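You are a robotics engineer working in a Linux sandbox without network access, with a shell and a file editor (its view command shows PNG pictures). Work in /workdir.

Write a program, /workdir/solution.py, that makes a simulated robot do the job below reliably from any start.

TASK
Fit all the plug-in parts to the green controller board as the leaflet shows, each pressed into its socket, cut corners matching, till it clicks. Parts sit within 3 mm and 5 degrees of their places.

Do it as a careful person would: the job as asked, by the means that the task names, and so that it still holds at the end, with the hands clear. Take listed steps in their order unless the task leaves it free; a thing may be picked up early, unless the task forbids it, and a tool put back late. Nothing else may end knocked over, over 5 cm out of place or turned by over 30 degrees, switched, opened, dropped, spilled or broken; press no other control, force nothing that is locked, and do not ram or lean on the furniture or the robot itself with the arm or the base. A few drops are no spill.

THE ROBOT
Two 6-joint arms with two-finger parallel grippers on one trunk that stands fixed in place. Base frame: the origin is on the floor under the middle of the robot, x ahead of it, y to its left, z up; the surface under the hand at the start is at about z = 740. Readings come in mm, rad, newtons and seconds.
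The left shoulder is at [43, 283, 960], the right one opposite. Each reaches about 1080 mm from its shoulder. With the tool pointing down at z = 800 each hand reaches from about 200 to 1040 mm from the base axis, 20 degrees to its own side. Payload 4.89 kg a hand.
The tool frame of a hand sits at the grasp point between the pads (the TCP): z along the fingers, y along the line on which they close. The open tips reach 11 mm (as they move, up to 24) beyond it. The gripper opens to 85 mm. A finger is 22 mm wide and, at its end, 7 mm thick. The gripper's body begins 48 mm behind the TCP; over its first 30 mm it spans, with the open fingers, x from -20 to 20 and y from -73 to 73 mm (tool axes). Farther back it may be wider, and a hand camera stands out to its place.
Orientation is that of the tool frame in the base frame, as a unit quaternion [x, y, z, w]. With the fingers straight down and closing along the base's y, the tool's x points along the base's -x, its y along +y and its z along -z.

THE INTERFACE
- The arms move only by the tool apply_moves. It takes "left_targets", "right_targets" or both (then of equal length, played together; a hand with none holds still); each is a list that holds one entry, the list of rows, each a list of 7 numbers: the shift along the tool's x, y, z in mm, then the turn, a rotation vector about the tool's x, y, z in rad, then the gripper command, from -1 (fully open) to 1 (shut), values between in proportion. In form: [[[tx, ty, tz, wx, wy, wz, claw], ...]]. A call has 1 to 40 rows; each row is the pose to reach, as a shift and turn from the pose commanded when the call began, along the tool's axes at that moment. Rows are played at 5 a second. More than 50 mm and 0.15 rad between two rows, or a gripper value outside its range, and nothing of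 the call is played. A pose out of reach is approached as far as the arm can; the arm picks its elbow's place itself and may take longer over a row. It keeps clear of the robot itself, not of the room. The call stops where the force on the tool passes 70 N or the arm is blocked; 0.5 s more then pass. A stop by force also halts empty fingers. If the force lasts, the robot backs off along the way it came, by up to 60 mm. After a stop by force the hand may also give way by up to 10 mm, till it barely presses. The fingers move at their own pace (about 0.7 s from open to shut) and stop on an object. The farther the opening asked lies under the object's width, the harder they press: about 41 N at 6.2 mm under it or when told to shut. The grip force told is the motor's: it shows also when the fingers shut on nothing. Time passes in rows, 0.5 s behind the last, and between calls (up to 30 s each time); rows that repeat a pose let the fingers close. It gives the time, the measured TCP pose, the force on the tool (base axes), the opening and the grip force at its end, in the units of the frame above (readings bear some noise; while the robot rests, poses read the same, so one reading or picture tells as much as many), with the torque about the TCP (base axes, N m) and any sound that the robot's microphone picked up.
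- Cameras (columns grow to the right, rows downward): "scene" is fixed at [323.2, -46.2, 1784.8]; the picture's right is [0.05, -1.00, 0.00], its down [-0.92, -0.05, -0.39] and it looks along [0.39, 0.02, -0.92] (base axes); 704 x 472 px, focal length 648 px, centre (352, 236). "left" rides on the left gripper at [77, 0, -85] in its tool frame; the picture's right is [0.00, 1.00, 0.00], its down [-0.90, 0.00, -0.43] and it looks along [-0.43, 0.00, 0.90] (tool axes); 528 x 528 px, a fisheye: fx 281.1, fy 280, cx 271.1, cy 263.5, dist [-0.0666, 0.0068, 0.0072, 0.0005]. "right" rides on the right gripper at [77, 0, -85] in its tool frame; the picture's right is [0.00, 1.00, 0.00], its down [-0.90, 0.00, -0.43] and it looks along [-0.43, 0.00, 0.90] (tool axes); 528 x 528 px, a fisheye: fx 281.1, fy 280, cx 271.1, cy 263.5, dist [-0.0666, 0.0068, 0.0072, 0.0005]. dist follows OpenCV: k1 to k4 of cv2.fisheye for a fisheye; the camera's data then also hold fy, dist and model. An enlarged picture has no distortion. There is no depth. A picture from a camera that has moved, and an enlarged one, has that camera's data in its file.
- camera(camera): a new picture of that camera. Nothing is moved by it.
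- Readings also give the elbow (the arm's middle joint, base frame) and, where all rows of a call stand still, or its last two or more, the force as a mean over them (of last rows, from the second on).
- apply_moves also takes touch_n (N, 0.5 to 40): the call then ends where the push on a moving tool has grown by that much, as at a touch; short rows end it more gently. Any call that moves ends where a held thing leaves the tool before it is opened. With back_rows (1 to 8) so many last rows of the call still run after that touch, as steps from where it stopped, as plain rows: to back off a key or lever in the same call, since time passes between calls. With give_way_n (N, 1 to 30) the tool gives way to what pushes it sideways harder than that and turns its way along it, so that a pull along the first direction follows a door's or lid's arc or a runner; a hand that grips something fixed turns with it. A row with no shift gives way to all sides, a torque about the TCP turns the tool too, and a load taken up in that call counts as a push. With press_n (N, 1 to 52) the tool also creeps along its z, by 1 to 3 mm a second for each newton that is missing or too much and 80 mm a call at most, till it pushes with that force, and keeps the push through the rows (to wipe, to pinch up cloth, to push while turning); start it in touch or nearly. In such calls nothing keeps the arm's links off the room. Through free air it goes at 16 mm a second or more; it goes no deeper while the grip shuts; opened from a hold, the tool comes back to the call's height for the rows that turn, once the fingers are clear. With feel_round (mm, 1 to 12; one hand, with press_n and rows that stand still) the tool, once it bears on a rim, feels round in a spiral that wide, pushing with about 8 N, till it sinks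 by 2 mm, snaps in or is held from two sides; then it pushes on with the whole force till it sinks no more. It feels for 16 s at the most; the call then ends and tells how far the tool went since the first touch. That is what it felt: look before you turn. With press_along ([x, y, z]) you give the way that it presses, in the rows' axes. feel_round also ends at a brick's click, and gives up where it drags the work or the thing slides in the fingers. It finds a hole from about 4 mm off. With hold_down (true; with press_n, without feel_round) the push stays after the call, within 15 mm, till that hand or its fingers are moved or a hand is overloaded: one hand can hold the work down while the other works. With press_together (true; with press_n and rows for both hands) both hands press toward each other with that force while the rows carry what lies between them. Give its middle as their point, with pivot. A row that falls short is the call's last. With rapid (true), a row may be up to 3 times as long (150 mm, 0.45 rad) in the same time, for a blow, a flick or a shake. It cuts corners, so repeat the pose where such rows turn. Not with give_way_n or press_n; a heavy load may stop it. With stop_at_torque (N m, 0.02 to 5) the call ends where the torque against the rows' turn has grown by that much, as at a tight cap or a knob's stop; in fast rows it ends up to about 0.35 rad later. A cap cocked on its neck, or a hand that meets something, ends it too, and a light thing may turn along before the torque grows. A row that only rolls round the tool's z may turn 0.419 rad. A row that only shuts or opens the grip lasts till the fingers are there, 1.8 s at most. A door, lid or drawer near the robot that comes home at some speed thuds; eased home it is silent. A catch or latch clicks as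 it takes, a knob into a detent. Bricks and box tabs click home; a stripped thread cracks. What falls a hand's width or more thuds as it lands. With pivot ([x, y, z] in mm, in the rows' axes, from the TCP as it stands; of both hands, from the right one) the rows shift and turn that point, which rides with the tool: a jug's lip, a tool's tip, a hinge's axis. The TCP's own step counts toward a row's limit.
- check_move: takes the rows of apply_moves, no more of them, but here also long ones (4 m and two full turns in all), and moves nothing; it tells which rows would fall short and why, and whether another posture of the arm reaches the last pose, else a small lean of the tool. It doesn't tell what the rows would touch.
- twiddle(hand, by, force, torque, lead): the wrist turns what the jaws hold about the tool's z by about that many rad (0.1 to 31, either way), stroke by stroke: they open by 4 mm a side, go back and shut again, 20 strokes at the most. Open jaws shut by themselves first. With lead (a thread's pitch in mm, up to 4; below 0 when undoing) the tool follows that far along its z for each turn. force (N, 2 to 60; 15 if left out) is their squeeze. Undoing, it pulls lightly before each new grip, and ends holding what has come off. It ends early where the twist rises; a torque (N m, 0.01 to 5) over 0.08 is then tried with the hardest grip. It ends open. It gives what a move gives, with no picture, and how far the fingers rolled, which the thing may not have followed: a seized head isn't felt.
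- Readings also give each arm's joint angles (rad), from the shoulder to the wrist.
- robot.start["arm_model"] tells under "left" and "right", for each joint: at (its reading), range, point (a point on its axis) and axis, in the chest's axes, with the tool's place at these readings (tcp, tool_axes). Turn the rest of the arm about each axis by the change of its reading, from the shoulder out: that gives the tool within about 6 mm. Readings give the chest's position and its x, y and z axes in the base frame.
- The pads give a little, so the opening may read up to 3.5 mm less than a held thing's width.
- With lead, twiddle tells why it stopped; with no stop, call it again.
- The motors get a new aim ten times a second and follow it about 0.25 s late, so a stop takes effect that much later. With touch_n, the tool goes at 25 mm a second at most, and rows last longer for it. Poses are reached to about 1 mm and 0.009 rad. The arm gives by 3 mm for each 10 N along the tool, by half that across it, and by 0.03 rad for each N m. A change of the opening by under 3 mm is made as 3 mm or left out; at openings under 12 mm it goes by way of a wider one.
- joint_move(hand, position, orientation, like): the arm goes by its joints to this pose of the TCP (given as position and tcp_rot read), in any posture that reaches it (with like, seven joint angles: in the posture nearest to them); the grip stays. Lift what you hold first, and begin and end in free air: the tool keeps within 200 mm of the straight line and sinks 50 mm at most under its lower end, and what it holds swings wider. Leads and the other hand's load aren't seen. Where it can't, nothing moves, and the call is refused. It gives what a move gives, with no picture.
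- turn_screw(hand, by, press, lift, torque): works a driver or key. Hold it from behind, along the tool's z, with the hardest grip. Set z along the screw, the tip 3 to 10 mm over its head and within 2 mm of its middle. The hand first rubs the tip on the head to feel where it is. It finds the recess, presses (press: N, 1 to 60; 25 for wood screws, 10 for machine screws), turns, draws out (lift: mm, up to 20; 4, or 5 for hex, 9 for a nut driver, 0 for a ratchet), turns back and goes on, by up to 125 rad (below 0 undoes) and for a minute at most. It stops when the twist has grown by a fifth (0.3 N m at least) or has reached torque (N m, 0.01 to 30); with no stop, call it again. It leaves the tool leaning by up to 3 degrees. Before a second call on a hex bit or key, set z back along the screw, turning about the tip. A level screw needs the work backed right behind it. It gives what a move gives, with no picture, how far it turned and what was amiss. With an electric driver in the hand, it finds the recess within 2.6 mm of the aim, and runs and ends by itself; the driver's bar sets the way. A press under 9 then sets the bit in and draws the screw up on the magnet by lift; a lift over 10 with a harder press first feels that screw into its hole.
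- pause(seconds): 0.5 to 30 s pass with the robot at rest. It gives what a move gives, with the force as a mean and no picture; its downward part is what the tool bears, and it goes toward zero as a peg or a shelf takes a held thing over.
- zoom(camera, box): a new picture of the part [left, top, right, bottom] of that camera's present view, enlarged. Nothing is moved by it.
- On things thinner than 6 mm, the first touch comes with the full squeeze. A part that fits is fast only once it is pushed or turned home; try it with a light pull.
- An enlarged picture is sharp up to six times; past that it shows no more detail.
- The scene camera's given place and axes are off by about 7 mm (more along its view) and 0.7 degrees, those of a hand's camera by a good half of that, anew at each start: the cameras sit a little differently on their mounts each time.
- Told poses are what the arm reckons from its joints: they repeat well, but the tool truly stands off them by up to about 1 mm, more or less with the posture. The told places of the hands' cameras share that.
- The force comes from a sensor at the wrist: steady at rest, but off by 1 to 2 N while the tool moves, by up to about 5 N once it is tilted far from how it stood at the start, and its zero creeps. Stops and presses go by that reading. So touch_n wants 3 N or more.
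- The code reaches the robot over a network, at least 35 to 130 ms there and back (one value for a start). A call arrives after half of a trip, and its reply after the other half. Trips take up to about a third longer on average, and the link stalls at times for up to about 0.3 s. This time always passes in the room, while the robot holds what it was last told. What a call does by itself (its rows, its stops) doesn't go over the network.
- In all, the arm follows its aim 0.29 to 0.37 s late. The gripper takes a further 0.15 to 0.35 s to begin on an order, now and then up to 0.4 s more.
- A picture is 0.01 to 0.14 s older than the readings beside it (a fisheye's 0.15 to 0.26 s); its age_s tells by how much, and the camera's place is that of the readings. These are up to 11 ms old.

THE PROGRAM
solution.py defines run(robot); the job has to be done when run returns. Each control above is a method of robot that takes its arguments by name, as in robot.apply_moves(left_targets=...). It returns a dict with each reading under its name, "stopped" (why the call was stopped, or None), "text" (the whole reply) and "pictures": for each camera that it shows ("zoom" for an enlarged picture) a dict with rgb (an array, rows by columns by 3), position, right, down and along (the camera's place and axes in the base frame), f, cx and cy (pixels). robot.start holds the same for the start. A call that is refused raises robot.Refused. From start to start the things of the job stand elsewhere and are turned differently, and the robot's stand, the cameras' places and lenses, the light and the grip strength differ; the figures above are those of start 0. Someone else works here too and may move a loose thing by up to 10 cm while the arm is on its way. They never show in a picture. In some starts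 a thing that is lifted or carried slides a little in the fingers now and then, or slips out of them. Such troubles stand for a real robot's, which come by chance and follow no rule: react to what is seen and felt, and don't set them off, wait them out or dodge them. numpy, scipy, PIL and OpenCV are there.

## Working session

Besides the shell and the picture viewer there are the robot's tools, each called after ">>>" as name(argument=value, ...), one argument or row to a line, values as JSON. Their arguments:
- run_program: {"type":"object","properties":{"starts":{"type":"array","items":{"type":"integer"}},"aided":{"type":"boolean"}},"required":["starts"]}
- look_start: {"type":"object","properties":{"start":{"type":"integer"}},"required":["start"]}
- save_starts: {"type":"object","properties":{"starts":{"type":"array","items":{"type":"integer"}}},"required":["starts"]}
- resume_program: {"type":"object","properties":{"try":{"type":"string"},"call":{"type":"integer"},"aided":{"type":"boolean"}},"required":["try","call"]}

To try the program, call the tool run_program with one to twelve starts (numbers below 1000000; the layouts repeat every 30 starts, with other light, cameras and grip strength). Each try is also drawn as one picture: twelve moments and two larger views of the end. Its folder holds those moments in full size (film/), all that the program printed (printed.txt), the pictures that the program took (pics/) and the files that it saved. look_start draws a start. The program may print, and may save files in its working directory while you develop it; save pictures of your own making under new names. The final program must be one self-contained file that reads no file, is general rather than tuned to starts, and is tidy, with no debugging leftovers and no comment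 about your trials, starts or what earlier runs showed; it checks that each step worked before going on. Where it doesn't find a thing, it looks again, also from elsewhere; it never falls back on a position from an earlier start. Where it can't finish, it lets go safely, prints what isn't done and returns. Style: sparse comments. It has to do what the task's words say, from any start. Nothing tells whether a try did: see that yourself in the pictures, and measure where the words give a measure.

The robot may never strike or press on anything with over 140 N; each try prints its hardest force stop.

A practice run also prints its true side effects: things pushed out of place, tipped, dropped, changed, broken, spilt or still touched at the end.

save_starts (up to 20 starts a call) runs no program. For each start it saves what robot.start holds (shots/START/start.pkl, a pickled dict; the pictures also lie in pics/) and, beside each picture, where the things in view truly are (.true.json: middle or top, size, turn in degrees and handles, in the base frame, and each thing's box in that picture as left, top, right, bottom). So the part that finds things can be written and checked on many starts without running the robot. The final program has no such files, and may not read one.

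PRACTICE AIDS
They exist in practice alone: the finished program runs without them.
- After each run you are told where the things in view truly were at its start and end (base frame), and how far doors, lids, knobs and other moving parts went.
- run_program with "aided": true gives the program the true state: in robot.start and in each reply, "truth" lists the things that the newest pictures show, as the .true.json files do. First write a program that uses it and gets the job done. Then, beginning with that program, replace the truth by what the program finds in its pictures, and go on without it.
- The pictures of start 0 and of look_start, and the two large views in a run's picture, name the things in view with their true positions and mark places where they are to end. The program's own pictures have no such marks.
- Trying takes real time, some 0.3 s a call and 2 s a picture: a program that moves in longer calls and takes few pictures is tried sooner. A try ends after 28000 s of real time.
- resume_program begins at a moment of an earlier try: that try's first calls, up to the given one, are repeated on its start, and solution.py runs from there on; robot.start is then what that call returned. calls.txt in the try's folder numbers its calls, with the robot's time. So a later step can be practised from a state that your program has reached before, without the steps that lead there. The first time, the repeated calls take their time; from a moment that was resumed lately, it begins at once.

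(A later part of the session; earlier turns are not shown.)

```bash
cd /workdir && cat src/i_job.py
```

```text
SWEEP_ROWS = (510, 470), (610, 650), (720, 830)
SWEEP_COLUMNS = {'left': ((80, 80), (250, 260), (400, 440)), 'right': ((-80, -80), (-210, -260), (-330, -440))}
BENCH_MIDDLE = np.array([600.0, 0.0, 740.0])
PUSHES = 20, 30, 40, 47, 52


class Mishap(Exception):
    """A step didn't work out."""


TROUBLES = Mishap, ArithmeticError, LookupError, ValueError


class Job:
    def __init__(self, robot):
        self.hands = left, right = Hand(robot, 'left'), Hand(robot, 'right')
        left.other, right.other = right, left
        self.hand = self.scene = None
        self.part = self.grasp = self.snapshot = self.lost_at = None
        self.slid, self.false_finds = 0.0, []
        self.setbacks = self.vary = self.surveys = self.board_doubts = 0

    @property
    def fitted(self):
        return {part.socket[0]: part for part in self.scene.parts if part.socket} if self.scene else {}

    @property
    def load(self):
        return self.grasp and self.grasp.pose.inv()(self.part.kind.corners)

    def loose(self, kind):
        """The parts of a kind that are still to be fitted: strays on the board first, then the handiest."""
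        scene = self.scene
        return sorted((part for part in scene.parts if part.kind is kind and not part.socket), key=lambda part: (
            not scene.on_board(part.pose.p), not part.upright, np.linalg.norm(part.pose.p - scene.board.p + EX * 150)))

    def hands_for(self, place, loyalty=200):
        return sorted(self.hands, key=lambda h: abs(h.base[1] - place[1]) - loyalty * (h is self.hand))

    def screens(self):
        """What hides bits of the board: the fitted parts and a held one."""
        solids = [part.pose(part.kind.corners) for part in self.fitted.values()]
        return [planes_of(solid) for solid in solids + ([self.hand.pose(self.load)] if self.grasp else [])]

    def room(self):
        return Room(self.scene, self.part)

    # Moving

    def move(self, corners, step=45.0, tolerances=(2, 5)):
        if corners is None:
            raise Mishap('no free way for the arm')
        for tolerance in tolerances:
            stopped = self.hand.follow(corners, step)
            if stopped:
                raise Mishap(stopped)
            if not corners or np.linalg.norm(self.hand.pose.p - corners[-1].p) < tolerance:
                return
            corners = corners[-1:]
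        raise Mishap('the arm fell short')

    def reach(self, goal):
        self.move(self.room().route(self.hand, self.hand.pose, goal, self.hand.width, self.load))

    def rise(self):
        hand = self.hand
        room = Room(self.scene, self.grasp and self.part)
        above = room.hover(hand.pose, hand.width, self.load, 0) or hand.pose.moved(EZ * 100)
        height = above.p[2] - hand.pose.p[2]
        if height > 0:
            self.move([hand.pose.moved(way_out(hand.pose) * min(height, 25)), above][:1 + (height > 26)], 12)

    def park(self):
        hand, goal = self.hand, PARK[self.hand.side]
        corners = self.room().route(hand, hand.pose, goal, hand.width) if self.scene else [goal]
        self.move([hand.pose.moved(EZ * max(goal.p[2] - hand.pose.p[2], 0)), goal] if corners is None else corners)

    def use(self, hand):
        if self.hand not in (None, hand):
            self.park()
        self.hand = hand

    def look(self, point, direction, distance, radius):
        """A view of a point from about that direction, in a list that is empty if the hand can't get there."""
        room = self.room()
        for steeper in 0, 0.5, 2:
            corners = room.vantage(self.hand, point, unit(direction + EZ * steeper), distance)
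            if corners is not None:
                self.move(corners, tolerances=[80])
                return [self.hand.view(point, radius)]
        return []

    # Getting to know the bench

    def sweep(self, hand):
        """Views of a hand's half of the bench from a safe height, and one view of the bench's middle."""
        self.use(hand)
        self.park()
        hand.opening = OPEN
        close, wide, middle, aside = [], [], None, self.surveys % 3
        for row, (x, look_x) in enumerate(SWEEP_ROWS):
            for y, look_y in SWEEP_COLUMNS[hand.side][::1 if row == 1 else -1]:
                self.move([Pose(DOWN, (x - 30 * aside, y * (1 - 0.08 * aside), 1080))])
                target = np.array([look_x, look_y, BENCH_MIDDLE[2]])
                close.append(hand.view(target, 190))
                if row == 1 and abs(y) < 100:
                    middle = hand.view(BENCH_MIDDLE, 300)
                elif row != 1 and abs(y) > 300:
                    wide.append(hand.view(target + [-30, np.sign(y) * 120, 0], 330))
        hand.camera.cast = colour_cast(close)
        return close, wide, middle

    def table_height(self):
        hand, scene = self.hand, self.scene
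        spot = next(self.room().spots(scene.board.p - EX * 150))
        goal = Pose(DOWN, spot + EZ * tip_reach(20))
        hand.opening = 20
        self.reach(goal.moved(EZ * 60))
        hand.feel([goal.moved(EZ * 8), goal.moved(EZ * 3)], 14)
        height = hand.pose.p[2] - tip_reach(hand.width)
        self.rise()
        return height

    def calibrate(self, hand):
        """Learns how the hand's camera sits and where the board is for this hand; returns the views taken."""
        self.use(hand)
        board, views = self.scene.board, []
        board = board.moved(EZ * (self.table_height() + RIM_HEIGHT - board.p[2]))
        hand.opening = OPEN
        for angles in ((0, 10), (80, -12), (-80, 25), (0, -15)), ((40, 20), (-40, -10), (0, 0)):
            for yaw, lean in rad(angles):
                R = rot(EZ * yaw) @ rot(-EY * lean) @ DOWN
                goal = Pose(R, board.p - R @ (LENS + rot(-EY * rad(10)) @ EZ * 290))
                corners = self.room().route(hand, hand.pose, goal, OPEN)
                if corners is not None:
                    self.move(corners)
                    views.append(hand.view(board.p, 150))
            hand.board = calibrate(hand.camera, views, board) if len(views) > 2 else None
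            if hand.board:
                return views
        raise Mishap("the board's sockets can't be made out")

    def relocate(self, hand):
        """Learns anew where the board is for a hand whose camera is known; returns the views taken."""
        self.use(hand)
        board = self.scene.board.moved(EZ * (hand.board.p[2] - self.scene.board.p[2]))
        views = self.look(board.p, EZ - 0.2 * EX, 280, 150)
        for view in views:
            board = match_board(view, board, 10, rad([-2, -1, 0, 1, 2]), 1.0, self.fitted)[1]
            hand.board = track_board(view, board, self.fitted, self.screens(), 0.03)[0]
        return views

    def survey(self):
        """Maps the bench, the board and the parts, keeping only what is known to be fitted."""
        fitted, known = self.fitted, all(hand.board for hand in self.hands)
        sweeps = {hand: self.sweep(hand) for hand in sorted(self.hands, key=lambda h: h is not self.hand)}
        self.surveys += 1
        close, wide = ([view for sweep in sweeps.values() for view in sweep[k]] for k in (0, 1))
        middles = [sweep[2] for sweep in sweeps.values()]
        around = self.scene.board if known else level(BENCH_MIDDLE + EZ * RIM_HEIGHT)
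        turns = rad(np.arange(-45, 46, 1.5) if known else np.arange(0, 360, 3))
        found = [match_board(view, around.moved(EZ * dz), 200, turns, 2.0, fitted)
                 for view in middles for dz in ((0,) if known else (-12, 0, 12))]
        board, overview = max(found, key=lambda f: f[0])[1], close + wide + middles
        self.scene = Scene(overview, board.moved(EZ * (around.p[2] - board.p[2])), fitted.values(), self.false_finds)
        for hand in list(sweeps)[::-1]:
            close += self.relocate(hand) if known else self.calibrate(hand)
        left, right = (hand.board for hand in self.hands)
        self.scene = Scene(overview, Pose(left.R, (left.p + right.p) / 2), fitted.values(), self.false_finds)
        self.scene.find_parts(close)

    def forget(self, part, place):
        self.scene.parts.remove(part)
        self.part, self.grasp, self.lost_at = None, None, place if part.sure else None

    def doubt(self, part):
        self.false_finds.append((part.kind, part.pose.p))
        self.forget(part, part.pose.p)

    def search_round(self, place):
        place, views = np.r_[max(place[0], 360), place[1], self.scene.table + 10], []
        self.use(self.hands_for(place)[0])
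        for side in (-0.25, 0.3, 1), (0.1, 0, 1), (-0.25, -0.3, 1):
            for view in self.look(place, np.array(side), 300, 100):
                views += [view, *(self.hand.view(place + (x, y, 0), 90) for x, y in product((-80, 80), repeat=2))]
        if views:
            self.scene.find_parts(views, place)

    def examine(self, part):
        """Takes a close look from two sides, to know a part's pose and the side of its cut corners; tells whether it is there."""
        top = part.pose.R[:, 2] * [1, 1, 0]
        if np.linalg.norm(top) > 0.5:
            side, slant = unit(np.cross(EZ, top)), EZ - 0.3 * unit(top)
        else:
            side, slant = part.pose.R[:, 0] * 1.5, EZ
        views = [view for k in (0.5, -0.5) for view in self.look(part.pose.p, slant + k * side, 170, 55)]
        if len(views) < 2:
            views += self.look(part.pose.p, EZ - 0.5 * EX, 200, 55)
        sightings = sightings_of(views, part.pose.p)
        fit = sightings and best_fit(part.kind, sightings, self.scene.floors(part.pose.p), True)
        if (not fit or fit.quality < 0.6 or not self.scene.plausible(fit) or best_colour(fit, sightings) is not part.kind
                or is_lead_plug(fit, sightings, self.scene.table)):
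            self.doubt(part)
            return False
        part.pose, part.examined = key_side(fit, sightings, part.pose), True
        if not part.sure:
            self.scene.confirm(part)
        return True

    def choose(self, kind):
        """Goes through the finds of a kind until a close look bears one out; tells whether one did."""
        self.scene.adopt()
        while loose := self.loose(kind):
            part = self.part = loose[self.setbacks // 5 % len(loose)]
            if part.examined:
                return True
            self.use(self.hands_for(part.pose.p)[self.setbacks % 4 == 3])
            if self.examine(part):
                return True
            if part.sure:
                raise Mishap(f'the {kind.name} is not where it was seen')
            self.scene.adopt()
        return False

    def search(self, kind):
        """Looks again for a kind of part: over the whole bench, then close over odd things, the trays and the board."""
        self.survey()
        odd, fixtures = self.scene.unexplained(), [self.scene.board(EX * x)[:2] for x in (-250, 250, 0)]
        while not self.choose(kind):
            if not odd + fixtures:
                self.false_finds.clear()
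                raise Mishap(f'no {kind.name} in sight')
            place = (odd or fixtures).pop(0)
            self.search_round(place)
            odd = [other for other in odd if np.linalg.norm(other - place) > 80]

    # Handling a part

    def plan(self, part):
        """The hand, the plan and the route for the next thing to do with a part."""
        room = self.room()
        for plans in choices(room, part, self.vary):
            first = 0 if not plans or plans[0].up is None else self.vary * (len(plans) // 7 + 1) % len(plans)
            for hand in self.hands_for(part.pose.p, 300):
                for plan in plans[first:] + plans[:first]:
                    corners = room.way_to(hand, plan)
                    if corners is not None:
                        return hand, plan, corners
        self.nudge(part)
        raise Mishap(f'no room to take the {part.kind.name}')

    def nudge(self, part):
        """Pushes a part that is hemmed in toward more open ground."""
        room = self.room()
        pushes = room.nudges(part)
        first = self.setbacks % 4 * len(pushes) // 6
        for hand, (begin, shift) in product(self.hands_for(part.pose.p), pushes[first:] + pushes[:first]):
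            above = room.arm_clear(hand, [begin, begin.moved(shift)]) and room.hover(begin, 0)
            corners = above and Room(self.scene).route(hand, hand.pose, above.moved(EZ * 15), 0)
            if corners:
                self.use(hand)
                hand.grip(0)
                self.move(corners)
                if hand.feel([begin], 0)[1] < 2:
                    short = hand.feel([begin.moved(shift)], 0, 6)[1]
                    part.pose = part.pose.moved(shift - unit(shift) * short)
                    self.move([hand.pose.moved(-3 * unit(shift))])
                return

    def last_look(self, plan):
        """Makes sure from just above that the part is still there, and aims at it."""
        hand, part = self.hand, plan.part
        if self.room().sees(hand.pose(LENS), part.pose.p):
            sightings = [Sighting(hand.view(part.pose.p, 45), part.pose.p)]
            fit = Fit(part.kind, part.pose, sightings, (2, 2, 0.15, 0.01, 0.01, 0.06))
            if fit.edge_share < 0.4 - 0.05 * self.setbacks or np.linalg.norm(fit.pose.p - part.pose.p) > 4:
                raise Mishap(f'the {part.kind.name} is not as expected')
            part.pose = fit.pose

    def take(self, plan, corners):
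        hand, part = self.hand, plan.part
        hand.grip(plan.opening)
        self.move(corners)
        self.last_look(plan)
        tool = plan.tool
        entry = tool.moved(way_out(tool) * 22)
        self.move([Pose(tool.R, [*entry.p[:2], hand.pose.p[2]])])
        touched, short = hand.feel([entry, tool], 0)
        if touched and short > 2.5:
            raise Mishap('the fingers met something')
        if touched:
            hand.play([hand.pose.moved(way_out(tool) * 1.5)] * 2)
        part.examined = False
        hand.grip(0)
        if not -3.6 < hand.width - plan.grasp.width < 2:
            hand.grip(plan.opening)
            raise Mishap(f"the fingers didn't close on the {part.kind.name} as meant")
        held = hand.pose.inv() * Pose(plan.tilt @ part.pose.R, part.pose.p)
        expected = plan.grasp.pose.inv()
        held = Pose(expected.R, [held.p[0], expected.p[1], held.p[2]])
        self.grasp, self.slid = plan.grasp.shifted(held.inv()), 0.0
        view = hand.view(hand.pose(held.p), 45)
        self.snapshot = Snapshot(part.kind, hand.pose, held, view)
        if plan.up is None and part.kind.name in LETTERING and reads_backward(part.kind, hand.pose * held, view):
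            self.grasp = self.grasp.shifted(HALF_TURN * self.grasp.pose)
        self.rise()

    def holding(self):
        return self.hand.width > 4

    def confirm_held(self):
        if 'left the tool' in str(self.hand.reply['stopped']) or not self.holding():
            raise Mishap(f'the {self.part.kind.name} has slipped out')

    def check_hold(self):
        """Finds how the part sits between the fingers; tells whether it has shifted."""
        hand, kind, held = self.hand, self.part.kind, self.grasp.pose.inv()
        self.confirm_held()
        view = hand.view(hand.pose(held.p), 45)
        slip = self.snapshot.slip(view)
        if slip:
            self.slid += np.linalg.norm(slip(self.load) - self.load, axis=1).max()
            self.grasp = self.grasp.shifted((slip * held).inv())
            self.snapshot = Snapshot(kind, hand.pose, slip * held, view)
        return slip is not None

    def release(self, gap):
        self.hand.grip(self.grasp.span + gap)
        self.part.pose, self.grasp = self.hand.pose * self.grasp.pose.inv(), None
        self.rise()

    def put_down(self, up):
        """Puts the held part on a free place of the table, if it can with its direction up on top."""
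        hand, part, room = self.hand, self.part, self.room()
        rest = None
        for _ in range(4):
            if not self.check_hold() and rest:
                break
            on_top = self.grasp.pose.R @ hand.pose.R[2]
            ups = [up, *sorted(part.kind.rests, key=lambda u: -u @ on_top)[:3], on_top]
            landings = (room.landing(hand, hand.pose, part.kind, self.grasp, u, self.setbacks, picky)
                        for u in ups for picky in (True, False))
            rest, corners = next(filter(None, landings), (None, None))
            self.move(corners)
        tool = rest * self.grasp.pose
        self.move([Pose(tool.R, [*tool.p[:2], hand.pose.p[2]])])
        touched, short = hand.feel([tool], 4 + min(self.slid, 10), 3.5)
        self.confirm_held()
        if short > (12 if self.slid else 7):
            self.rise()
            raise Mishap('the place for the part is not free')
        self.release(10)
        part.pose, part.examined = rest, touched and abs(short) < 2.5 and not self.slid and not self.setbacks

    # Fitting a part

    def line_up(self, socket):
        """Brings the held part over its socket and returns the tool's pose with the part's foot at the rim."""
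        hand, part, room = self.hand, self.part, self.room()

        def at_rim():
            return seat(hand.board, socket).moved(EZ * SEATED) * self.grasp.pose

        self.reach(room.hover(at_rim(), self.grasp.width, self.load))
        self.check_hold()
        view = hand.view(seat(hand.board, socket).p, 70)
        board, share = track_board(view, hand.board, self.fitted, self.screens())
        if share > 0.5:
            hand.board = board
        elif self.board_doubts == 0:
            self.board_doubts = 1
            raise Mishap('the board is not as expected')
        tool = at_rim()
        if self.slid > 4.5:
            raise Mishap(f'the {part.kind.name} has shifted in the fingers')
        if not room.admits(tool.moved(-EZ * (SEATED - 1.5)), self.grasp.width + 5):
            raise Mishap('the fingers have no room at the socket')
        self.move([Pose(tool.R, [*tool.p[:2], hand.pose.p[2]])])
        return tool

    def enter(self, socket, spread):
        """Lowers the plug, feels for the hole and pushes; tells whether the plug has gone in."""
        hand, clicks = self.hand, self.hand.clicks
        tool = self.line_up(socket)
        _, short = hand.feel([tool], SEATED)
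        self.confirm_held()
        if -3.2 < short < 5 and hand.clicks == clicks:
            hand.press([12], 2, feel_round=spread)
        # The black sockets' contacts grip right below the rim, the others only near the bottom.
        if hand.clicks == clicks and tool.p[2] - hand.pose.p[2] > (-0.3 if socket[0] in BLACK_SOCKETS else 3.2):
            hand.press(PUSHES, hold_down=True)
        if hand.clicks > clicks and socket[0] in BLACK_SOCKETS:
            hand.press([25, 38], hold_down=True)
        return hand.clicks > clicks or tool.p[2] - hand.pose.p[2] > 3.2

    def fit(self, socket):
        part, clicks = self.part, self.hand.clicks
        for attempt in range(4 if self.setbacks else 2):
            if attempt == 2 and part.kind.keyed:
                self.grasp = self.grasp.shifted(HALF_TURN * self.grasp.pose)
            if self.enter(socket, 3 + attempt % 2 * 2):
                break
            self.rise()
            if self.slid:
                raise Mishap(f'the {part.kind.name} has shifted in the fingers')
        else:
            raise Mishap(f"the {part.kind.name} doesn't go in")
        self.release(7)
        part.pose, part.clicked = seat(self.hand.board, socket), self.hand.clicks > clicks
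        self.finish(socket)

    def press_on_top(self, socket):
        hand, part, clicks = self.hand, self.part, self.hand.clicks
        home = seat(hand.board, socket)
        top = home(np.array([-3.5 * (part.kind.name == 'timer'), 0, part.kind.solids[-1][1][:, 2].max()]))
        tool = Pose(home.R @ fitting_grasp(part.kind, np.sign(home.R[:, 1] @ hand.pose.R[:, 1]) or 1).pose.R, top + EZ * tip_reach(0))
        hand.grip(0)
        self.reach(tool.moved(EZ * 30))
        touched, short = hand.feel([tool.moved(EZ * 12), tool.moved(EZ * 5)], 8)
        if touched and short < 2:
            hand.press(PUSHES, hold_down=True)
        part.clicked |= hand.clicks > clicks
        self.move([hand.pose.moved(EZ * 20)], 12)
        hand.grip(40)

    def finish(self, socket):
        """Presses a part that stands in its socket home, unless it has clicked, and looks whether it sits there."""
        part = self.part
        if not part.clicked:
            self.press_on_top(socket)
        home = seat(self.hand.board, socket)
        fit = Fit(part.kind, home, [Sighting(self.hand.view(home.p, 45), home.p)], (0.5, 0.5, 0.5, 0.02, 0.02, 0.02))
        if fit.edge_share < 0.35 or np.linalg.norm(fit.pose.p - home.p) > 2:
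            if not self.examine(part) or np.linalg.norm(part.pose.p - home.p) > 2.5 or angle(part.pose.R[:, 2], EZ) > rad(5):
                part.clicked = False
                raise Mishap(f"the {part.kind.name} doesn't sit in its socket")
        if not part.clicked:
            print(f'{socket[0]}: it sits and was pressed with all the force, but no click was heard')
        part.pose, part.socket = home, socket

    # The job

    def advance(self, socket):
        """Does the next thing that brings a part into a socket."""
        kind = KINDS[socket[1]]
        self.part = None
        self.rise()
        if self.board_doubts == 1:
            self.board_doubts = 2
            self.survey()
        if self.lost_at is not None:
            place, self.lost_at = self.lost_at, None
            self.search_round(place)
        if not self.choose(kind):
            self.search(kind)
        part = self.part
        offset = part.pose.p - seat(self.hand.board, socket).p
        if part.upright and np.linalg.norm(offset[:2]) < 2.5 and offset[2] < 5.5 and self.setbacks % 3 == 1:
            return self.finish(socket)
        hand, plan, corners = self.plan(part)
        self.use(hand)
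        self.take(plan, corners)
        if plan.up is None:
            self.fit(socket)
        else:
            self.put_down(plan.up)

    def recover(self):
        """Gets the hand empty and up into free air."""
        hand, part = self.hand, self.part
        if part:
            part.examined = False
            if not part.sure:
                self.doubt(part)
        if self.grasp:
            hand.play([hand.pose] * 2)
            if not self.holding():
                self.forget(part, hand.pose.p)
        try:
            self.rise()
            if self.grasp:
                self.put_down(EZ)
        except TROUBLES as mishap:
            print('while recovering:', mishap)
            if self.grasp:
                self.let_go()

    def let_go(self):
        hand = self.hand
        if self.holding():
            hand.feel([hand.pose.moved(EZ * (self.scene.table - hand.pose(self.load)[:, 2].min()))], 3)
            hand.grip(hand.width + 12)
        self.forget(self.part, hand.pose.p)
        hand.follow([hand.pose.moved(EZ * 60)], 12)

    def fill(self, socket):
        self.setbacks = self.vary = self.board_doubts = steps = 0
        while socket[0] not in self.fitted and self.setbacks < 12:
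            try:
                self.advance(socket)
                self.vary, steps = 0, steps + 1
                if steps > 3:
                    self.vary = self.setbacks = self.setbacks + 1
                    steps = 1
            except TROUBLES as mishap:
                print(f'{socket[0]}: {mishap}')
                self.vary = self.setbacks = self.setbacks + 1
                steps = 0
                self.recover()

    def begin(self):
        for _ in range(3):
            try:
                for self.hand in self.hands:
                    self.park()
                return self.survey()
            except TROUBLES as mishap:
                print('while surveying:', mishap)
        raise Mishap("the bench can't be mapped")

    def run(self):
        self.begin()
        for socket in PLAN * 2:
            self.fill(socket)
        self.part = None
        self.park()


def run(robot):
    job = Job(robot)
    try:
        job.run()
    except TROUBLES as mishap:
        print('Giving up:', mishap)
    missing = [label for label, _, _, _ in PLAN if label not in job.fitted]
    print('Not done: ' + ', '.join(missing) if missing else 'All parts are fitted.')
```

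```bash
cd /workdir && cat dev/x_debug.py && cat dev/sum.py && cat src/h_plan.py
```

```text
# ---- development tracing
import pickle,time,traceback
np.set_printoptions(precision=1,suppress=True,linewidth=200)
LIMIT=4200
class Tap:
    def __init__(s,r): s.r=r;s.start=r.start;s.t=0;s.n=0;s.Refused=r.Refused;s.truth={};s.pics=0
    def __getattr__(s,n):
        def f(**kw):
            r=getattr(s.r,n)(**kw);s.n+=1
            s.t=r.get('time',s.t)
            if s.t>LIMIT: raise KeyboardInterrupt
            if n=='zoom': s.pics=getattr(s,'pics',0)+1
            if r.get('truth'): s.truth=r['truth']
            if r.get('heard') or (r.get('stopped') and 'as much as was asked' not in r['stopped'] and 'sank' not in r['stopped']): log('   !',r.get('heard'),str(r.get('stopped'))[:150],{k:v for k,v in kw.items() if k in('press_n','touch_n')})
            if 'out of reach' in r['text']: log('   ! SHORT',r['text'][r['text'].index('out of reach'):][:130].split('\n')[0])
            return r
        return f
LOG=open('log.txt','w')
def log(*a):
    print('%6.1f #%d p%d'%(TAP.t,TAP.n,getattr(TAP,'pics',0)),*a,file=LOG,flush=True)
def vs_truth(kind,pose):
    T=[t for t in TAP.truth if all(w in t['name'] for w in kind.name.split())]
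    if not T: return ''
    t=min(T,key=lambda t:np.linalg.norm(pose.p-t['centre']))
    return 'err %s tilt %s/%.0f'%(pose.p-t['centre'],t.get('tilt'),np.degrees(angle(pose.R[:,2],EZ)))
def wrap(o,name,after=None,before=None):
    g=isinstance(o,dict);f=o[name] if g else getattr(o,name)
    def w(*a,**k):
        t=time.process_time()
        if before: before(*a)
        r=f(*a,**k)
        if after: after(r,time.process_time()-t,*a)
        return r
    o.__setitem__(name,w) if g else setattr(o,name,w)
LAST={}
def keepfit(r,t,s,*a):
    LAST['fit']=s
wrap(Fit,'__init__',keepfit)
def q(f): return 'e%.2f c%.2f'%(f.edge_share,f.colour_share)
wrap(globals(),'best_fit',lambda r,t,*a:LAST.update(best=r))
wrap(globals(),'calibrate',lambda r,t,c,V,*a:log('calib',len(V),r and r.p,bool(r),c.mount.p,np.degrees(rotvec(c.mount.R))))
wrap(globals(),'track_board',lambda r,t,v,b,*a:log('  track',r[0].p-b.p,'%.2f deg share %.2f'%(np.degrees(rotvec(r[0].R@b.R.T)[2]),r[1])))
def true_in_hand():
    k,tool,held=JOB.part.kind,JOB.hand.pose,JOB.grasp.pose.inv()
    T=[x for x in TAP.truth if all(w in x['name'] for w in k.name.split())];T=T and min(T,key=lambda x:np.linalg.norm(tool(held.p)-x['centre']))
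    return T,('true %s tilt %s/%.0f'%(tool.inv()(np.array(T['centre'],float))-held.p,T['tilt'],np.degrees(angle((tool*held).R[:,2],EZ))) if T else '')
def held_log(r,t,S,v):
    tool,held=JOB.hand.pose,JOB.grasp.pose.inv();T,tr=true_in_hand()
    g=lambda m:'g%.2f'%S.agreement(v.told*S.tool_in_view*m,v)
    log('  hold','MOVED' if r else 'same',g(level([0,0,0])),*(('->',g(r),r(held.p)-held.p,'%.0f'%np.degrees(rotvec(r.R))[1]) if r else ()),tr,'w%.1f'%JOB.hand.width)
    pickle.dump(dict(kind=JOB.part.kind.name,tool=(tool.R,tool.p),held=(held.R,held.p),pic=TAP.pics,ref=LAST['ref'],truth=T,mount=(v.camera.mount.R,v.camera.mount.p),cast=v.camera.cast,width=JOB.hand.width,t=TAP.t),HOLDS);HOLDS.flush()
HOLDS=open('holds.pkl','wb')
wrap(Snapshot,'slip',held_log)
wrap(Snapshot,'__init__',lambda r,t,s,*a:(LAST.update(ref=TAP.pics),log('  snap w%.0f'%s.weights.sum(),true_in_hand()[1])))
def keepjob(s,*a):
    global JOB
    JOB=s
wrap(Job,'__init__',None,keepjob)
wrap(globals(),'key_side',lambda r,t,f,S,e:log('examine',f.kind.name,r.p,'up',r.R[2],q(f),len(S),'moved',r.p-e.p,'flip' if (r.R*e.R).sum()<1 else '',vs_truth(f.kind,r)))
wrap(Job,'table_height',lambda r,t,s:log('table',s.hand.side,'%.2f'%r))
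wrap(Job,'survey',lambda r,t,s:log('survey cpu %.0f'%t,len(s.scene.parts),'lack',[k.name for k in KINDS.values() if s.scene.lacking(k)],'weak',[(p.kind.name,p.pose.p.round()) for p in s.scene.parts if not p.sure]))
wrap(Job,'search_round',lambda r,t,s,p:log('search cpu %.0f'%t,p,'lack',[k.name for k in KINDS.values() if s.scene.lacking(k)],'weak',[(p.kind.name,p.pose.p.round()) for p in s.scene.parts if not p.sure]))
wrap(Job,'plan',lambda r,t,s,p:log('plan',r[0].side,'fit' if r[1].up is None else 'stand' if r[1].up[2]>.9 else 'shift',p.pose.p,'w%.1f f%.0f gap%.0f lean%.0f'%(r[1].grasp.width,r[1].grasp.firmness,r[1].opening-r[1].grasp.span,np.degrees(leaning(r[1].tool.R))),'dn' if r[1].tool.R[2,0]<0 else 'up','cpu %.1f'%t))
wrap(Job,'nudge',lambda r,t,s,p:log('NUDGE cpu %.0f'%t,p.pose.p))
wrap(Job,'last_look',lambda r,t,s,p:log('  last',*((q(LAST['fit']),p.part.pose.p-LAST['p'],vs_truth(p.part.kind,p.part.pose)) if LAST['fit'] else ('hidden',))),lambda s,p:LAST.update(p=p.part.pose.p,fit=None))
wrap(Job,'finish',lambda r,t,s,k:log('  seated',s.part.clicked,q(LAST['fit']),LAST['fit'].pose.p-s.part.pose.p,vs_truth(s.part.kind,s.part.pose)))
wrap(Job,'take',lambda r,t,s,p,c:log('  took w%.1f'%s.hand.width))
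wrap(Job,'line_up',lambda r,t,s,k:LAST.update(rim=r))
wrap(Job,'enter',lambda r,t,s,*a:log('  enter',r,s.hand.pose.p-LAST['rim'].p))
wrap(Job,'doubt',lambda r,t,s,p:log('DOUBT',p.kind.name,p.pose.p,p.sure,q(LAST['best'])))
wrap(Job,'fill',None,lambda s,k:k[0] in s.fitted or log('=====',k[0]))
wrap(Job,'recover',None,lambda s:log('RECOVER',str(sys.exc_info()[1]),*[n+' '+q(LAST[n]) for n in('fit','best') if LAST.get(n)]))
wrap(Hand,'feel',lambda r,t,s,*a:log('  feel',r[0],'%.1f'%r[1],s.force))
wrap(Hand,'press',lambda r,t,s,f,*a:log('  press',f[0],s.pose.p-LAST['pp'],s.force),lambda s,*a:LAST.update(pp=s.pose.p))
import sys
_run=run
def run(robot):
    global TAP
    TAP=Tap(robot)
    try: _run(TAP)
    except BaseException: traceback.print_exc(file=LOG);traceback.print_exc(limit=-2);LOG.flush()
    import resource;log('end cpu %.0f mem %d'%(time.process_time(),resource.getrusage(0).ru_maxrss/1000))
wrap(globals(),'reads_backward',lambda r,t,*a:r and log('  BACKWARD'))
import sys,re
for d in sys.argv[1:]:
    L=open(d+'/log.txt').read().splitlines();out=[];t0=0
    for l in L:
        w=l.split()
        if len(w)<4: continue
        if w[3]=='=====': out.append(' | '+''.join(w[4:])+':')
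        elif w[3]=='plan': out.append({'fit':'F','stand':'S','shift':'h'}[w[5]] if w[4]=='right' else {'fit':'F','stand':'S','shift':'h'}[w[5]]+"'")
        elif w[3]=='RECOVER': out.append('!')
        elif w[3]=='hold' and w[4]=='MOVED': out.append('~')
        elif w[3]=='enter' and 'False' in w[4]: out.append('x')
        elif w[3]=='survey': out.append('[survey %s]'%w[5]+(' '.join(w[8:]) if w[8]!='[]' else ''))
        elif w[3]=='!' and w[4]=='snap':
            m=re.search(r"press_n': (\d+)",l);out.append('(%s)'%(m.group(1) if m else 't'))
    print(d,''.join(out),L[-1])


PARK = {'left': Pose(DOWN, (330, 470, 1090)), 'right': Pose(DOWN, (300, -330, 1090))}
STEEPEST = rad(58)
LINK_RADII = np.array([62, 66, 74, 62, 58, 58, 62, 80])
BALL = unit(np.array([(x, y, z) for x in (-1, 0, 1) for y in (-1, 0, 1) for z in (-1, 0, 1) if x or y or z], float))


def surface(vertices, step):
    points = []
    for a, b, c in vertices[ConvexHull(vertices).simplices]:
        n = int(max(np.linalg.norm(a - b), np.linalg.norm(b - c), np.linalg.norm(c - a)) / step) + 1
        points += [a + ((b - a) * i + (c - a) * j) / n for i in range(n + 1) for j in range(n + 1 - i)]
    points = np.array(points)
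    return np.vstack([vertices, points[np.unique((points / step).round(), axis=0, return_index=True)[1]]])


@cache
def gripper_points(opening):
    """Points on the gripper at a whole-numbered opening, and the room that each needs below it."""
    points = np.vstack([surface(solid, 4 if solid[:, 2].max() > 0 else 11) for solid in gripper(opening)]).astype('f')
    return points, np.where(points[:, 2] > tip_reach(opening) - 39, 1.2, 6).astype('f')


@cache
def chords(kind, axis):
    """Points across one of a part's axes, and where the part begins and ends along that axis at each."""
    along = np.eye(3)[axis]
    points = plane_grid(Pose(swing(EZ, along), np.zeros(3)), 21, 21, 0.75).reshape(-1, 3)
    begin, end = np.full(len(points), np.inf), np.full(len(points), -np.inf)
    for planes in kind.hulls:
        rate = np.where(np.abs(planes[:, axis]) < 1e-4, 1e-9, planes[:, axis])
        t = -(points @ planes[:, :3].T + planes[:, 3]) / rate
        enter, leave = t[:, rate < 0].max(1), t[:, rate > 0].min(1)
        begin = np.where(enter < leave, np.minimum(begin, enter), begin)
        end = np.where(enter < leave, np.maximum(end, leave), end)
    hit = begin < end
    return points[hit], begin[hit], end[hit]


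class Grasp:
    """The tool's pose in a part's frame, the width that the fingers close on, and how firm that hold is."""

    def __init__(self, R, tip, width, span, firmness):
        self.pose = Pose(R, tip - R[:, 2] * tip_reach(width))
        self.width, self.span, self.firmness = width, span, firmness

    def shifted(self, pose):
        grasp = copy(self)
        grasp.pose = pose
        return grasp


@cache
def grasps(kind, axis, turn, side):
    """The holds that close along an axis and come from turn degrees round it; side puts the camera left or right."""
    points, begin, end = chords(kind, axis)
    closing = np.eye(3)[axis]
    approach = rot(closing * rad(turn)) @ (EY if axis == 2 else -EZ)
    across = np.cross(closing, approach)
    R = np.c_[across * side, closing * side, approach]
    found = []
    for shift in np.arange(-12, 13, 2.0):
        for depth in np.arange(-9, 15, 0.75):
            inset = np.minimum(11 - np.abs(points @ across - shift), depth - points @ approach)
            sure, maybe = inset > 0.8, inset > -1.2
            if sure.sum() < 30:
                continue
            low, high = begin[sure].min(), end[sure].max()
            if high - low < end[maybe].max() - begin[maybe].min() - 0.3:
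                continue
            small, large = sorted((points[sure & (begin < low + 0.2)], points[sure & (end > high - 0.2)]), key=len)
            if len(large) < 10 or np.linalg.norm(small.mean(0) - large.mean(0)) > 3.5:
                continue
            narrow, wide = np.sqrt(12 * np.linalg.eigvalsh(np.cov(large.T))[1:].clip(0))
            firmness = min(wide, 14) + min(narrow, 8) + min(sure.sum() / 70, 5) - np.abs(shift) / 6 - 5 * (len(small) < 25)
            tip = across * shift + approach * depth + closing * (low + high) / 2
            if wide > 4.5:
                found.append(Grasp(R, tip, high - low, 2 * np.abs(kind.corners[:, axis] - tip[axis]).max(), firmness))
    return sorted(found, key=lambda g: -g.firmness)


def fitting_grasp(kind, side):
    """From above, across the part's depth, just clear of the socket or of the part's own little board."""
    width = np.ptp(kind.solids[-1][1][:, 1])
    return Grasp(np.c_[-EX * side, EY * side, -EZ], EZ * max(kind.shoulder + 2.5, kind.foot[2] + 11), width, width + 1, 20)


def way_out(pose):
    """As nearly upward as the tool can go without a finger meeting what is between them."""
    return unit(EZ - pose.R[:, 1] * pose.R[2, 1])


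def leaning(R):
    return angle(R[:, 2], -EZ)


class Room:
    """Answers where a hand has room, with one of the parts, if any, taken out of the map."""

    def __init__(self, scene, without=None):
        self.scene, self.height = scene, scene.heights(without)
        self.roomy = np.maximum(widen(self.height, 8) + 8, np.float32(scene.table + 38))
        self.passable = np.maximum(widen(self.height, 4) + 4, np.float32(scene.table + 30))

    def admits(self, pose, opening, height=None, load=None):
        points, room = gripper_points(round(opening))
        if load is not None:
            points, room = np.vstack([points, load]), np.r_[room, np.zeros(len(load))]
        height = self.height if height is None else height
        for some in slice(None, None, 16), slice(None):
            placed = pose(points[some])
            if (placed[:, 2] - room[some] < height[cells(placed)]).any():
                return False
        return True

    def sees(self, eye, point):
        ray = point + np.outer(np.arange(20, 150, 4), unit(eye - point))
        return bool((ray[:, 2] > self.height[cells(ray)]).all())

    def arm_clear(self, hand, poses):
        fine, roll, links = hand.posture(poses)
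        points = links[:, :, None] + LINK_RADII[:, None, None] * BALL
        parked = PARK[hand.other.side]
        others = np.vstack([hand.other.posture([parked])[2][0], parked(np.outer([0, -100], EZ))])
        ours = np.vstack([links.reshape(-1, 3), *(q(np.outer([0, -100], EZ)) for q in poses)])
        return bool(fine.all() and (np.abs(np.diff(roll)) < 1).all() and (points[..., 2] > self.height[cells(points)]).all()
                    and np.linalg.norm(ours[:, None] - others, axis=2).min() > 195
                    and np.linalg.norm(ours - hand.other.base, axis=1).min() > 330)

    def hover(self, pose, opening, load=None, least=30):
        """The lowest pose above a pose from which the hand may travel, or None."""
        for rise in range(least, 200, 10):
            above = pose.moved(way_out(pose) * min(rise, 25) + EZ * max(rise - 25, 0))
            if self.admits(above, opening, self.roomy, load):
                return above
        return None

    def route(self, hand, start, goal, opening, load=None):
        """Corners of a free way between two poses, or None."""
        if not self.arm_clear(hand, [goal]):
            return None
        for pull in 0, 0.5, 1:
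            for rise in 0, 40, 100, 180, 280:
                top = max(start.p[2], goal.p[2]) if pull or rise else 0
                top = min(top + rise, max(top, 1090))
                a, b = (q.moved(EZ * max(top - q.p[2], 0)) for q in (start, goal))
                middle = (a.p + b.p) / 2
                middle[:2] += pull * (np.array([500, 0.4 * hand.base[1]]) - middle[:2])
                corners = [a, Pose(a.R, middle), Pose(b.R, middle), b, goal] if pull else [a, b, goal]
                corners = [q for p, q in zip([start] + corners, corners) if np.abs(p.p - q.p).max() + np.abs(p.R - q.R).max() > 1e-6]
                poses = [q for p, n in zip([start] + corners, corners) for q in hand.between(p, n, 16)]
                if not poses or (self.arm_clear(hand, poses) and all(self.admits(q, opening, self.passable, load) for q in poses)):
                    return corners
        return None

    def vantage(self, hand, point, direction, distance):
        """A route to a pose from which the hand's camera sees a point from a direction, or None."""
        yaw = yaw_and_tilt(hand.pose.R)[0]
        for farther in 1, 1.35, 1.9:
            for turn in rad([0, 45, -45, 90, -90, 135, -135, 180]):
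                R = attitude(yaw + turn)
                sight = R @ unit(EZ - 0.06 * EX)
                R = rot(unit(np.cross(sight, -direction)) * max(angle(sight, -direction) - rad(20), 0)) @ R
                goal = Pose(R, point + direction * distance * farther - R @ LENS)
                if leaning(R) < STEEPEST and self.admits(goal, hand.opening, self.roomy) and self.sees(goal(LENS), point):
                    corners = self.route(hand, hand.pose, goal, hand.opening)
                    if corners is not None:
                        return corners
        return None

    def spots(self, near):
        """Free places on the table to stand a part on, those nearest to a point first."""
        scene = self.scene
        free = (self.height[::4, ::4] < scene.table + 1) & (widen(scene.tall, 110)[::4, ::4] == 0)
        free[:(scene.front + 50) // 4] = False
        room = ndimage.distance_transform_edt(free) * 4
        places = ground_grid(scene.table, 4).astype(float)
        cost = np.linalg.norm(places - near, axis=2) + 5 * (55 - room).clip(0)
        cost[(room < 28) | (np.abs(places[..., 1] - scene.board.p[1]) > 380)] = np.inf
        while np.isfinite(cost.min()):
            spot = places.reshape(-1, 3)[cost.argmin()]
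            cost[np.linalg.norm(places - spot, axis=2) < 40] = np.inf
            yield spot

    def handy(self, hand, rest):
        """Whether a part at rest stands, or lies so that the hand can come at it from the side of its top."""
        if rest.R[2, 2] > 0.9:
            return True
        heading = np.arctan2(rest.R[1, 2], rest.R[0, 2])
        tools = [Pose(rot(EZ * (heading + aside)) @ rot(EY * lean) @ DOWN, rest.p + EZ * 28)
                 for aside, lean in rad([(-8, 57), (0, 35), (8, 57)])]
        return self.arm_clear(hand, tools) and all(self.admits(tool, 55) for tool in tools)

    def landing(self, hand, start, kind, grasp, up, skip=0, picky=True):
        """Where a held part can be put down with its direction up on top: (the part's pose, the route), or None."""
        raised = sorted(rotations([up], 24), key=lambda R: -np.trace(start.R.T @ R @ grasp.pose.R))
        load = grasp.pose.inv()(kind.corners)
        near = self.scene.board.p + [-150, np.clip(start.p[1] - self.scene.board.p[1], -90, 90), 0]
        for spot in islice(self.spots(near), skip, skip + 8):
            for R in raised:
                rest = Pose(R, spot - EZ * (kind.corners @ R[2]).min())
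                tool = rest * grasp.pose
                if (self.arm_clear(hand, [tool]) and self.admits(tool.moved(EZ * 1.2), grasp.span + 10)
                        and (not picky or self.handy(hand, rest))):
                    above = self.hover(tool, grasp.span + 10, load, 20)
                    corners = above and self.route(hand, start, above, grasp.width, load)
                    if corners is not None:
                        return rest, corners
        return None

    def way_to(self, hand, plan):
        """The route to the pose from which a hand carries out a plan, or None if any of it has no room."""
        tool, kind = plan.tool, plan.part.kind
        steps = [tool.moved(way_out(tool) * k) for k in (0, 8, 16)]
        if not (self.arm_clear(hand, [tool]) and all(self.admits(q, plan.opening) for q in steps)):
            return None
        above = self.hover(tool, plan.opening, plan.grasp.pose.inv()(kind.corners))
        if above is None or (plan.up is not None and not self.landing(hand, above, kind, plan.grasp, plan.up)):
            return None
        return self.route(hand, hand.pose, above, plan.opening)

    def nudges(self, part):
        """Level pushes with the shut fingertips, the most promising first: (the tool's first pose, its shift)."""
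        points, found = part.pose(part.kind.skin), []
        for heading in rad(np.arange(0, 360, 15)):
            way = rot(EZ * heading) @ EX
            behind = part.pose.p + way * (((points - part.pose.p) @ way).min() - 13)
            for turn, lift in product(rad([0, 90, 180, 270]), (-2, 3)):
                begin, length = Pose(attitude(heading + turn), behind + EZ * (tip_reach(0) + lift)), 0
                while length < 60 and self.admits(begin.moved(way * length), 0):
                    ahead = points + way * max(length - 14, 0)
                    if np.mean(ahead[:, 2] < self.height[cells(ahead)] - 5) > 0.12 or ahead[:, 0].min() < self.scene.front + CORNER[0] + 40:
                        break
                    length += 4
                if length > 10:
                    around = plane_grid(level(part.pose.p + way * (length - 14)), 50, 50, 4)
                    found.append((length - 3 * self.height[cells(around)].mean(), begin, way * (length - 4)))
        return [f[1:] for f in sorted(found, key=lambda f: -f[0])]


class Plan:
    """How a part is taken; up is the part's direction that is to end on top, or None if it goes to its socket."""

    def __init__(self, part, grasp, opening, up=None, tilt=np.eye(3)):
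        self.part, self.grasp, self.opening, self.up, self.tilt = part, grasp, opening, up, tilt

    @property
    def tool(self):
        return Pose(self.tilt @ self.part.pose.R, self.part.pose.p) * self.grasp.pose


def clears_table(kind, grasp, up):
    points, room = gripper_points(round(grasp.span + 10))
    return (points @ (up @ grasp.pose.R) - room).min() + grasp.pose.p @ up > (kind.corners @ up).min() + 0.3


def holds(room, part, ups, levelled):
    """Plans, the best first, for taking a part so that it can be put down with one of the ups on top."""
    kind, found = part.kind, []
    for axis in range(3):
        closing = part.pose.R[:, axis]
        slope = abs(closing[2])
        if slope > 0.65 or (levelled and slope < 0.1):
            continue
        tilt = swing(closing, unit(closing * [1, 1, 1 - levelled]))
        for turn, side in ((turn, side) for turn in range(0, 360, 5 if len(ups) == 1 else 10) for side in (1, -1)):
            approach = rot(np.eye(3)[axis] * rad(turn)) @ (EY if axis == 2 else -EZ)
            lean = angle(tilt @ part.pose.R @ approach, -EZ)
            up = min(ups, key=lambda u: angle(approach, -u) + 3 * abs(u[axis]))
            if lean > STEEPEST or angle(approach, -up) > STEEPEST or abs(up[axis]) > 0.25:
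                continue
            plans = (Plan(part, grasp, grasp.span + gap + 20 * levelled * slope, up, tilt)
                     for grasp in grasps(kind, axis, turn, side) if clears_table(kind, grasp, up) for gap in (10, 5))
            for plan in plans:
                if room.admits(plan.tool, plan.opening) and room.admits(plan.tool, plan.grasp.width + 3):
                    tight = plan.opening < plan.grasp.span + 6
                    found.append((plan.grasp.firmness - 3 * tight - 8 * max(lean, angle(approach, -up)), plan))
                    break
    return [plan for _, plan in sorted(found, key=lambda f: -f[0])]


def choices(room, part, vary):
    """Groups of plans for a part: fit it, stand it up, move it into the open, or squeeze it level to move it."""
    if part.upright and vary % 4 < 3:
        fitting = [fitting_grasp(part.kind, side) for side in (1, -1)]
        yield [Plan(part, grasp, grasp.span + gap) for gap in (11, 5) for grasp in fitting[::1 - vary % 2 * 2]]
    if part.upright or vary % 3 < 2:
        yield holds(room, part, [EZ], False)
    yield holds(room, part, part.kind.rests[:4], False)
    yield holds(room, part, part.kind.rests[:4], True)
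    if vary:
        yield from choices(room, part, 0)
```

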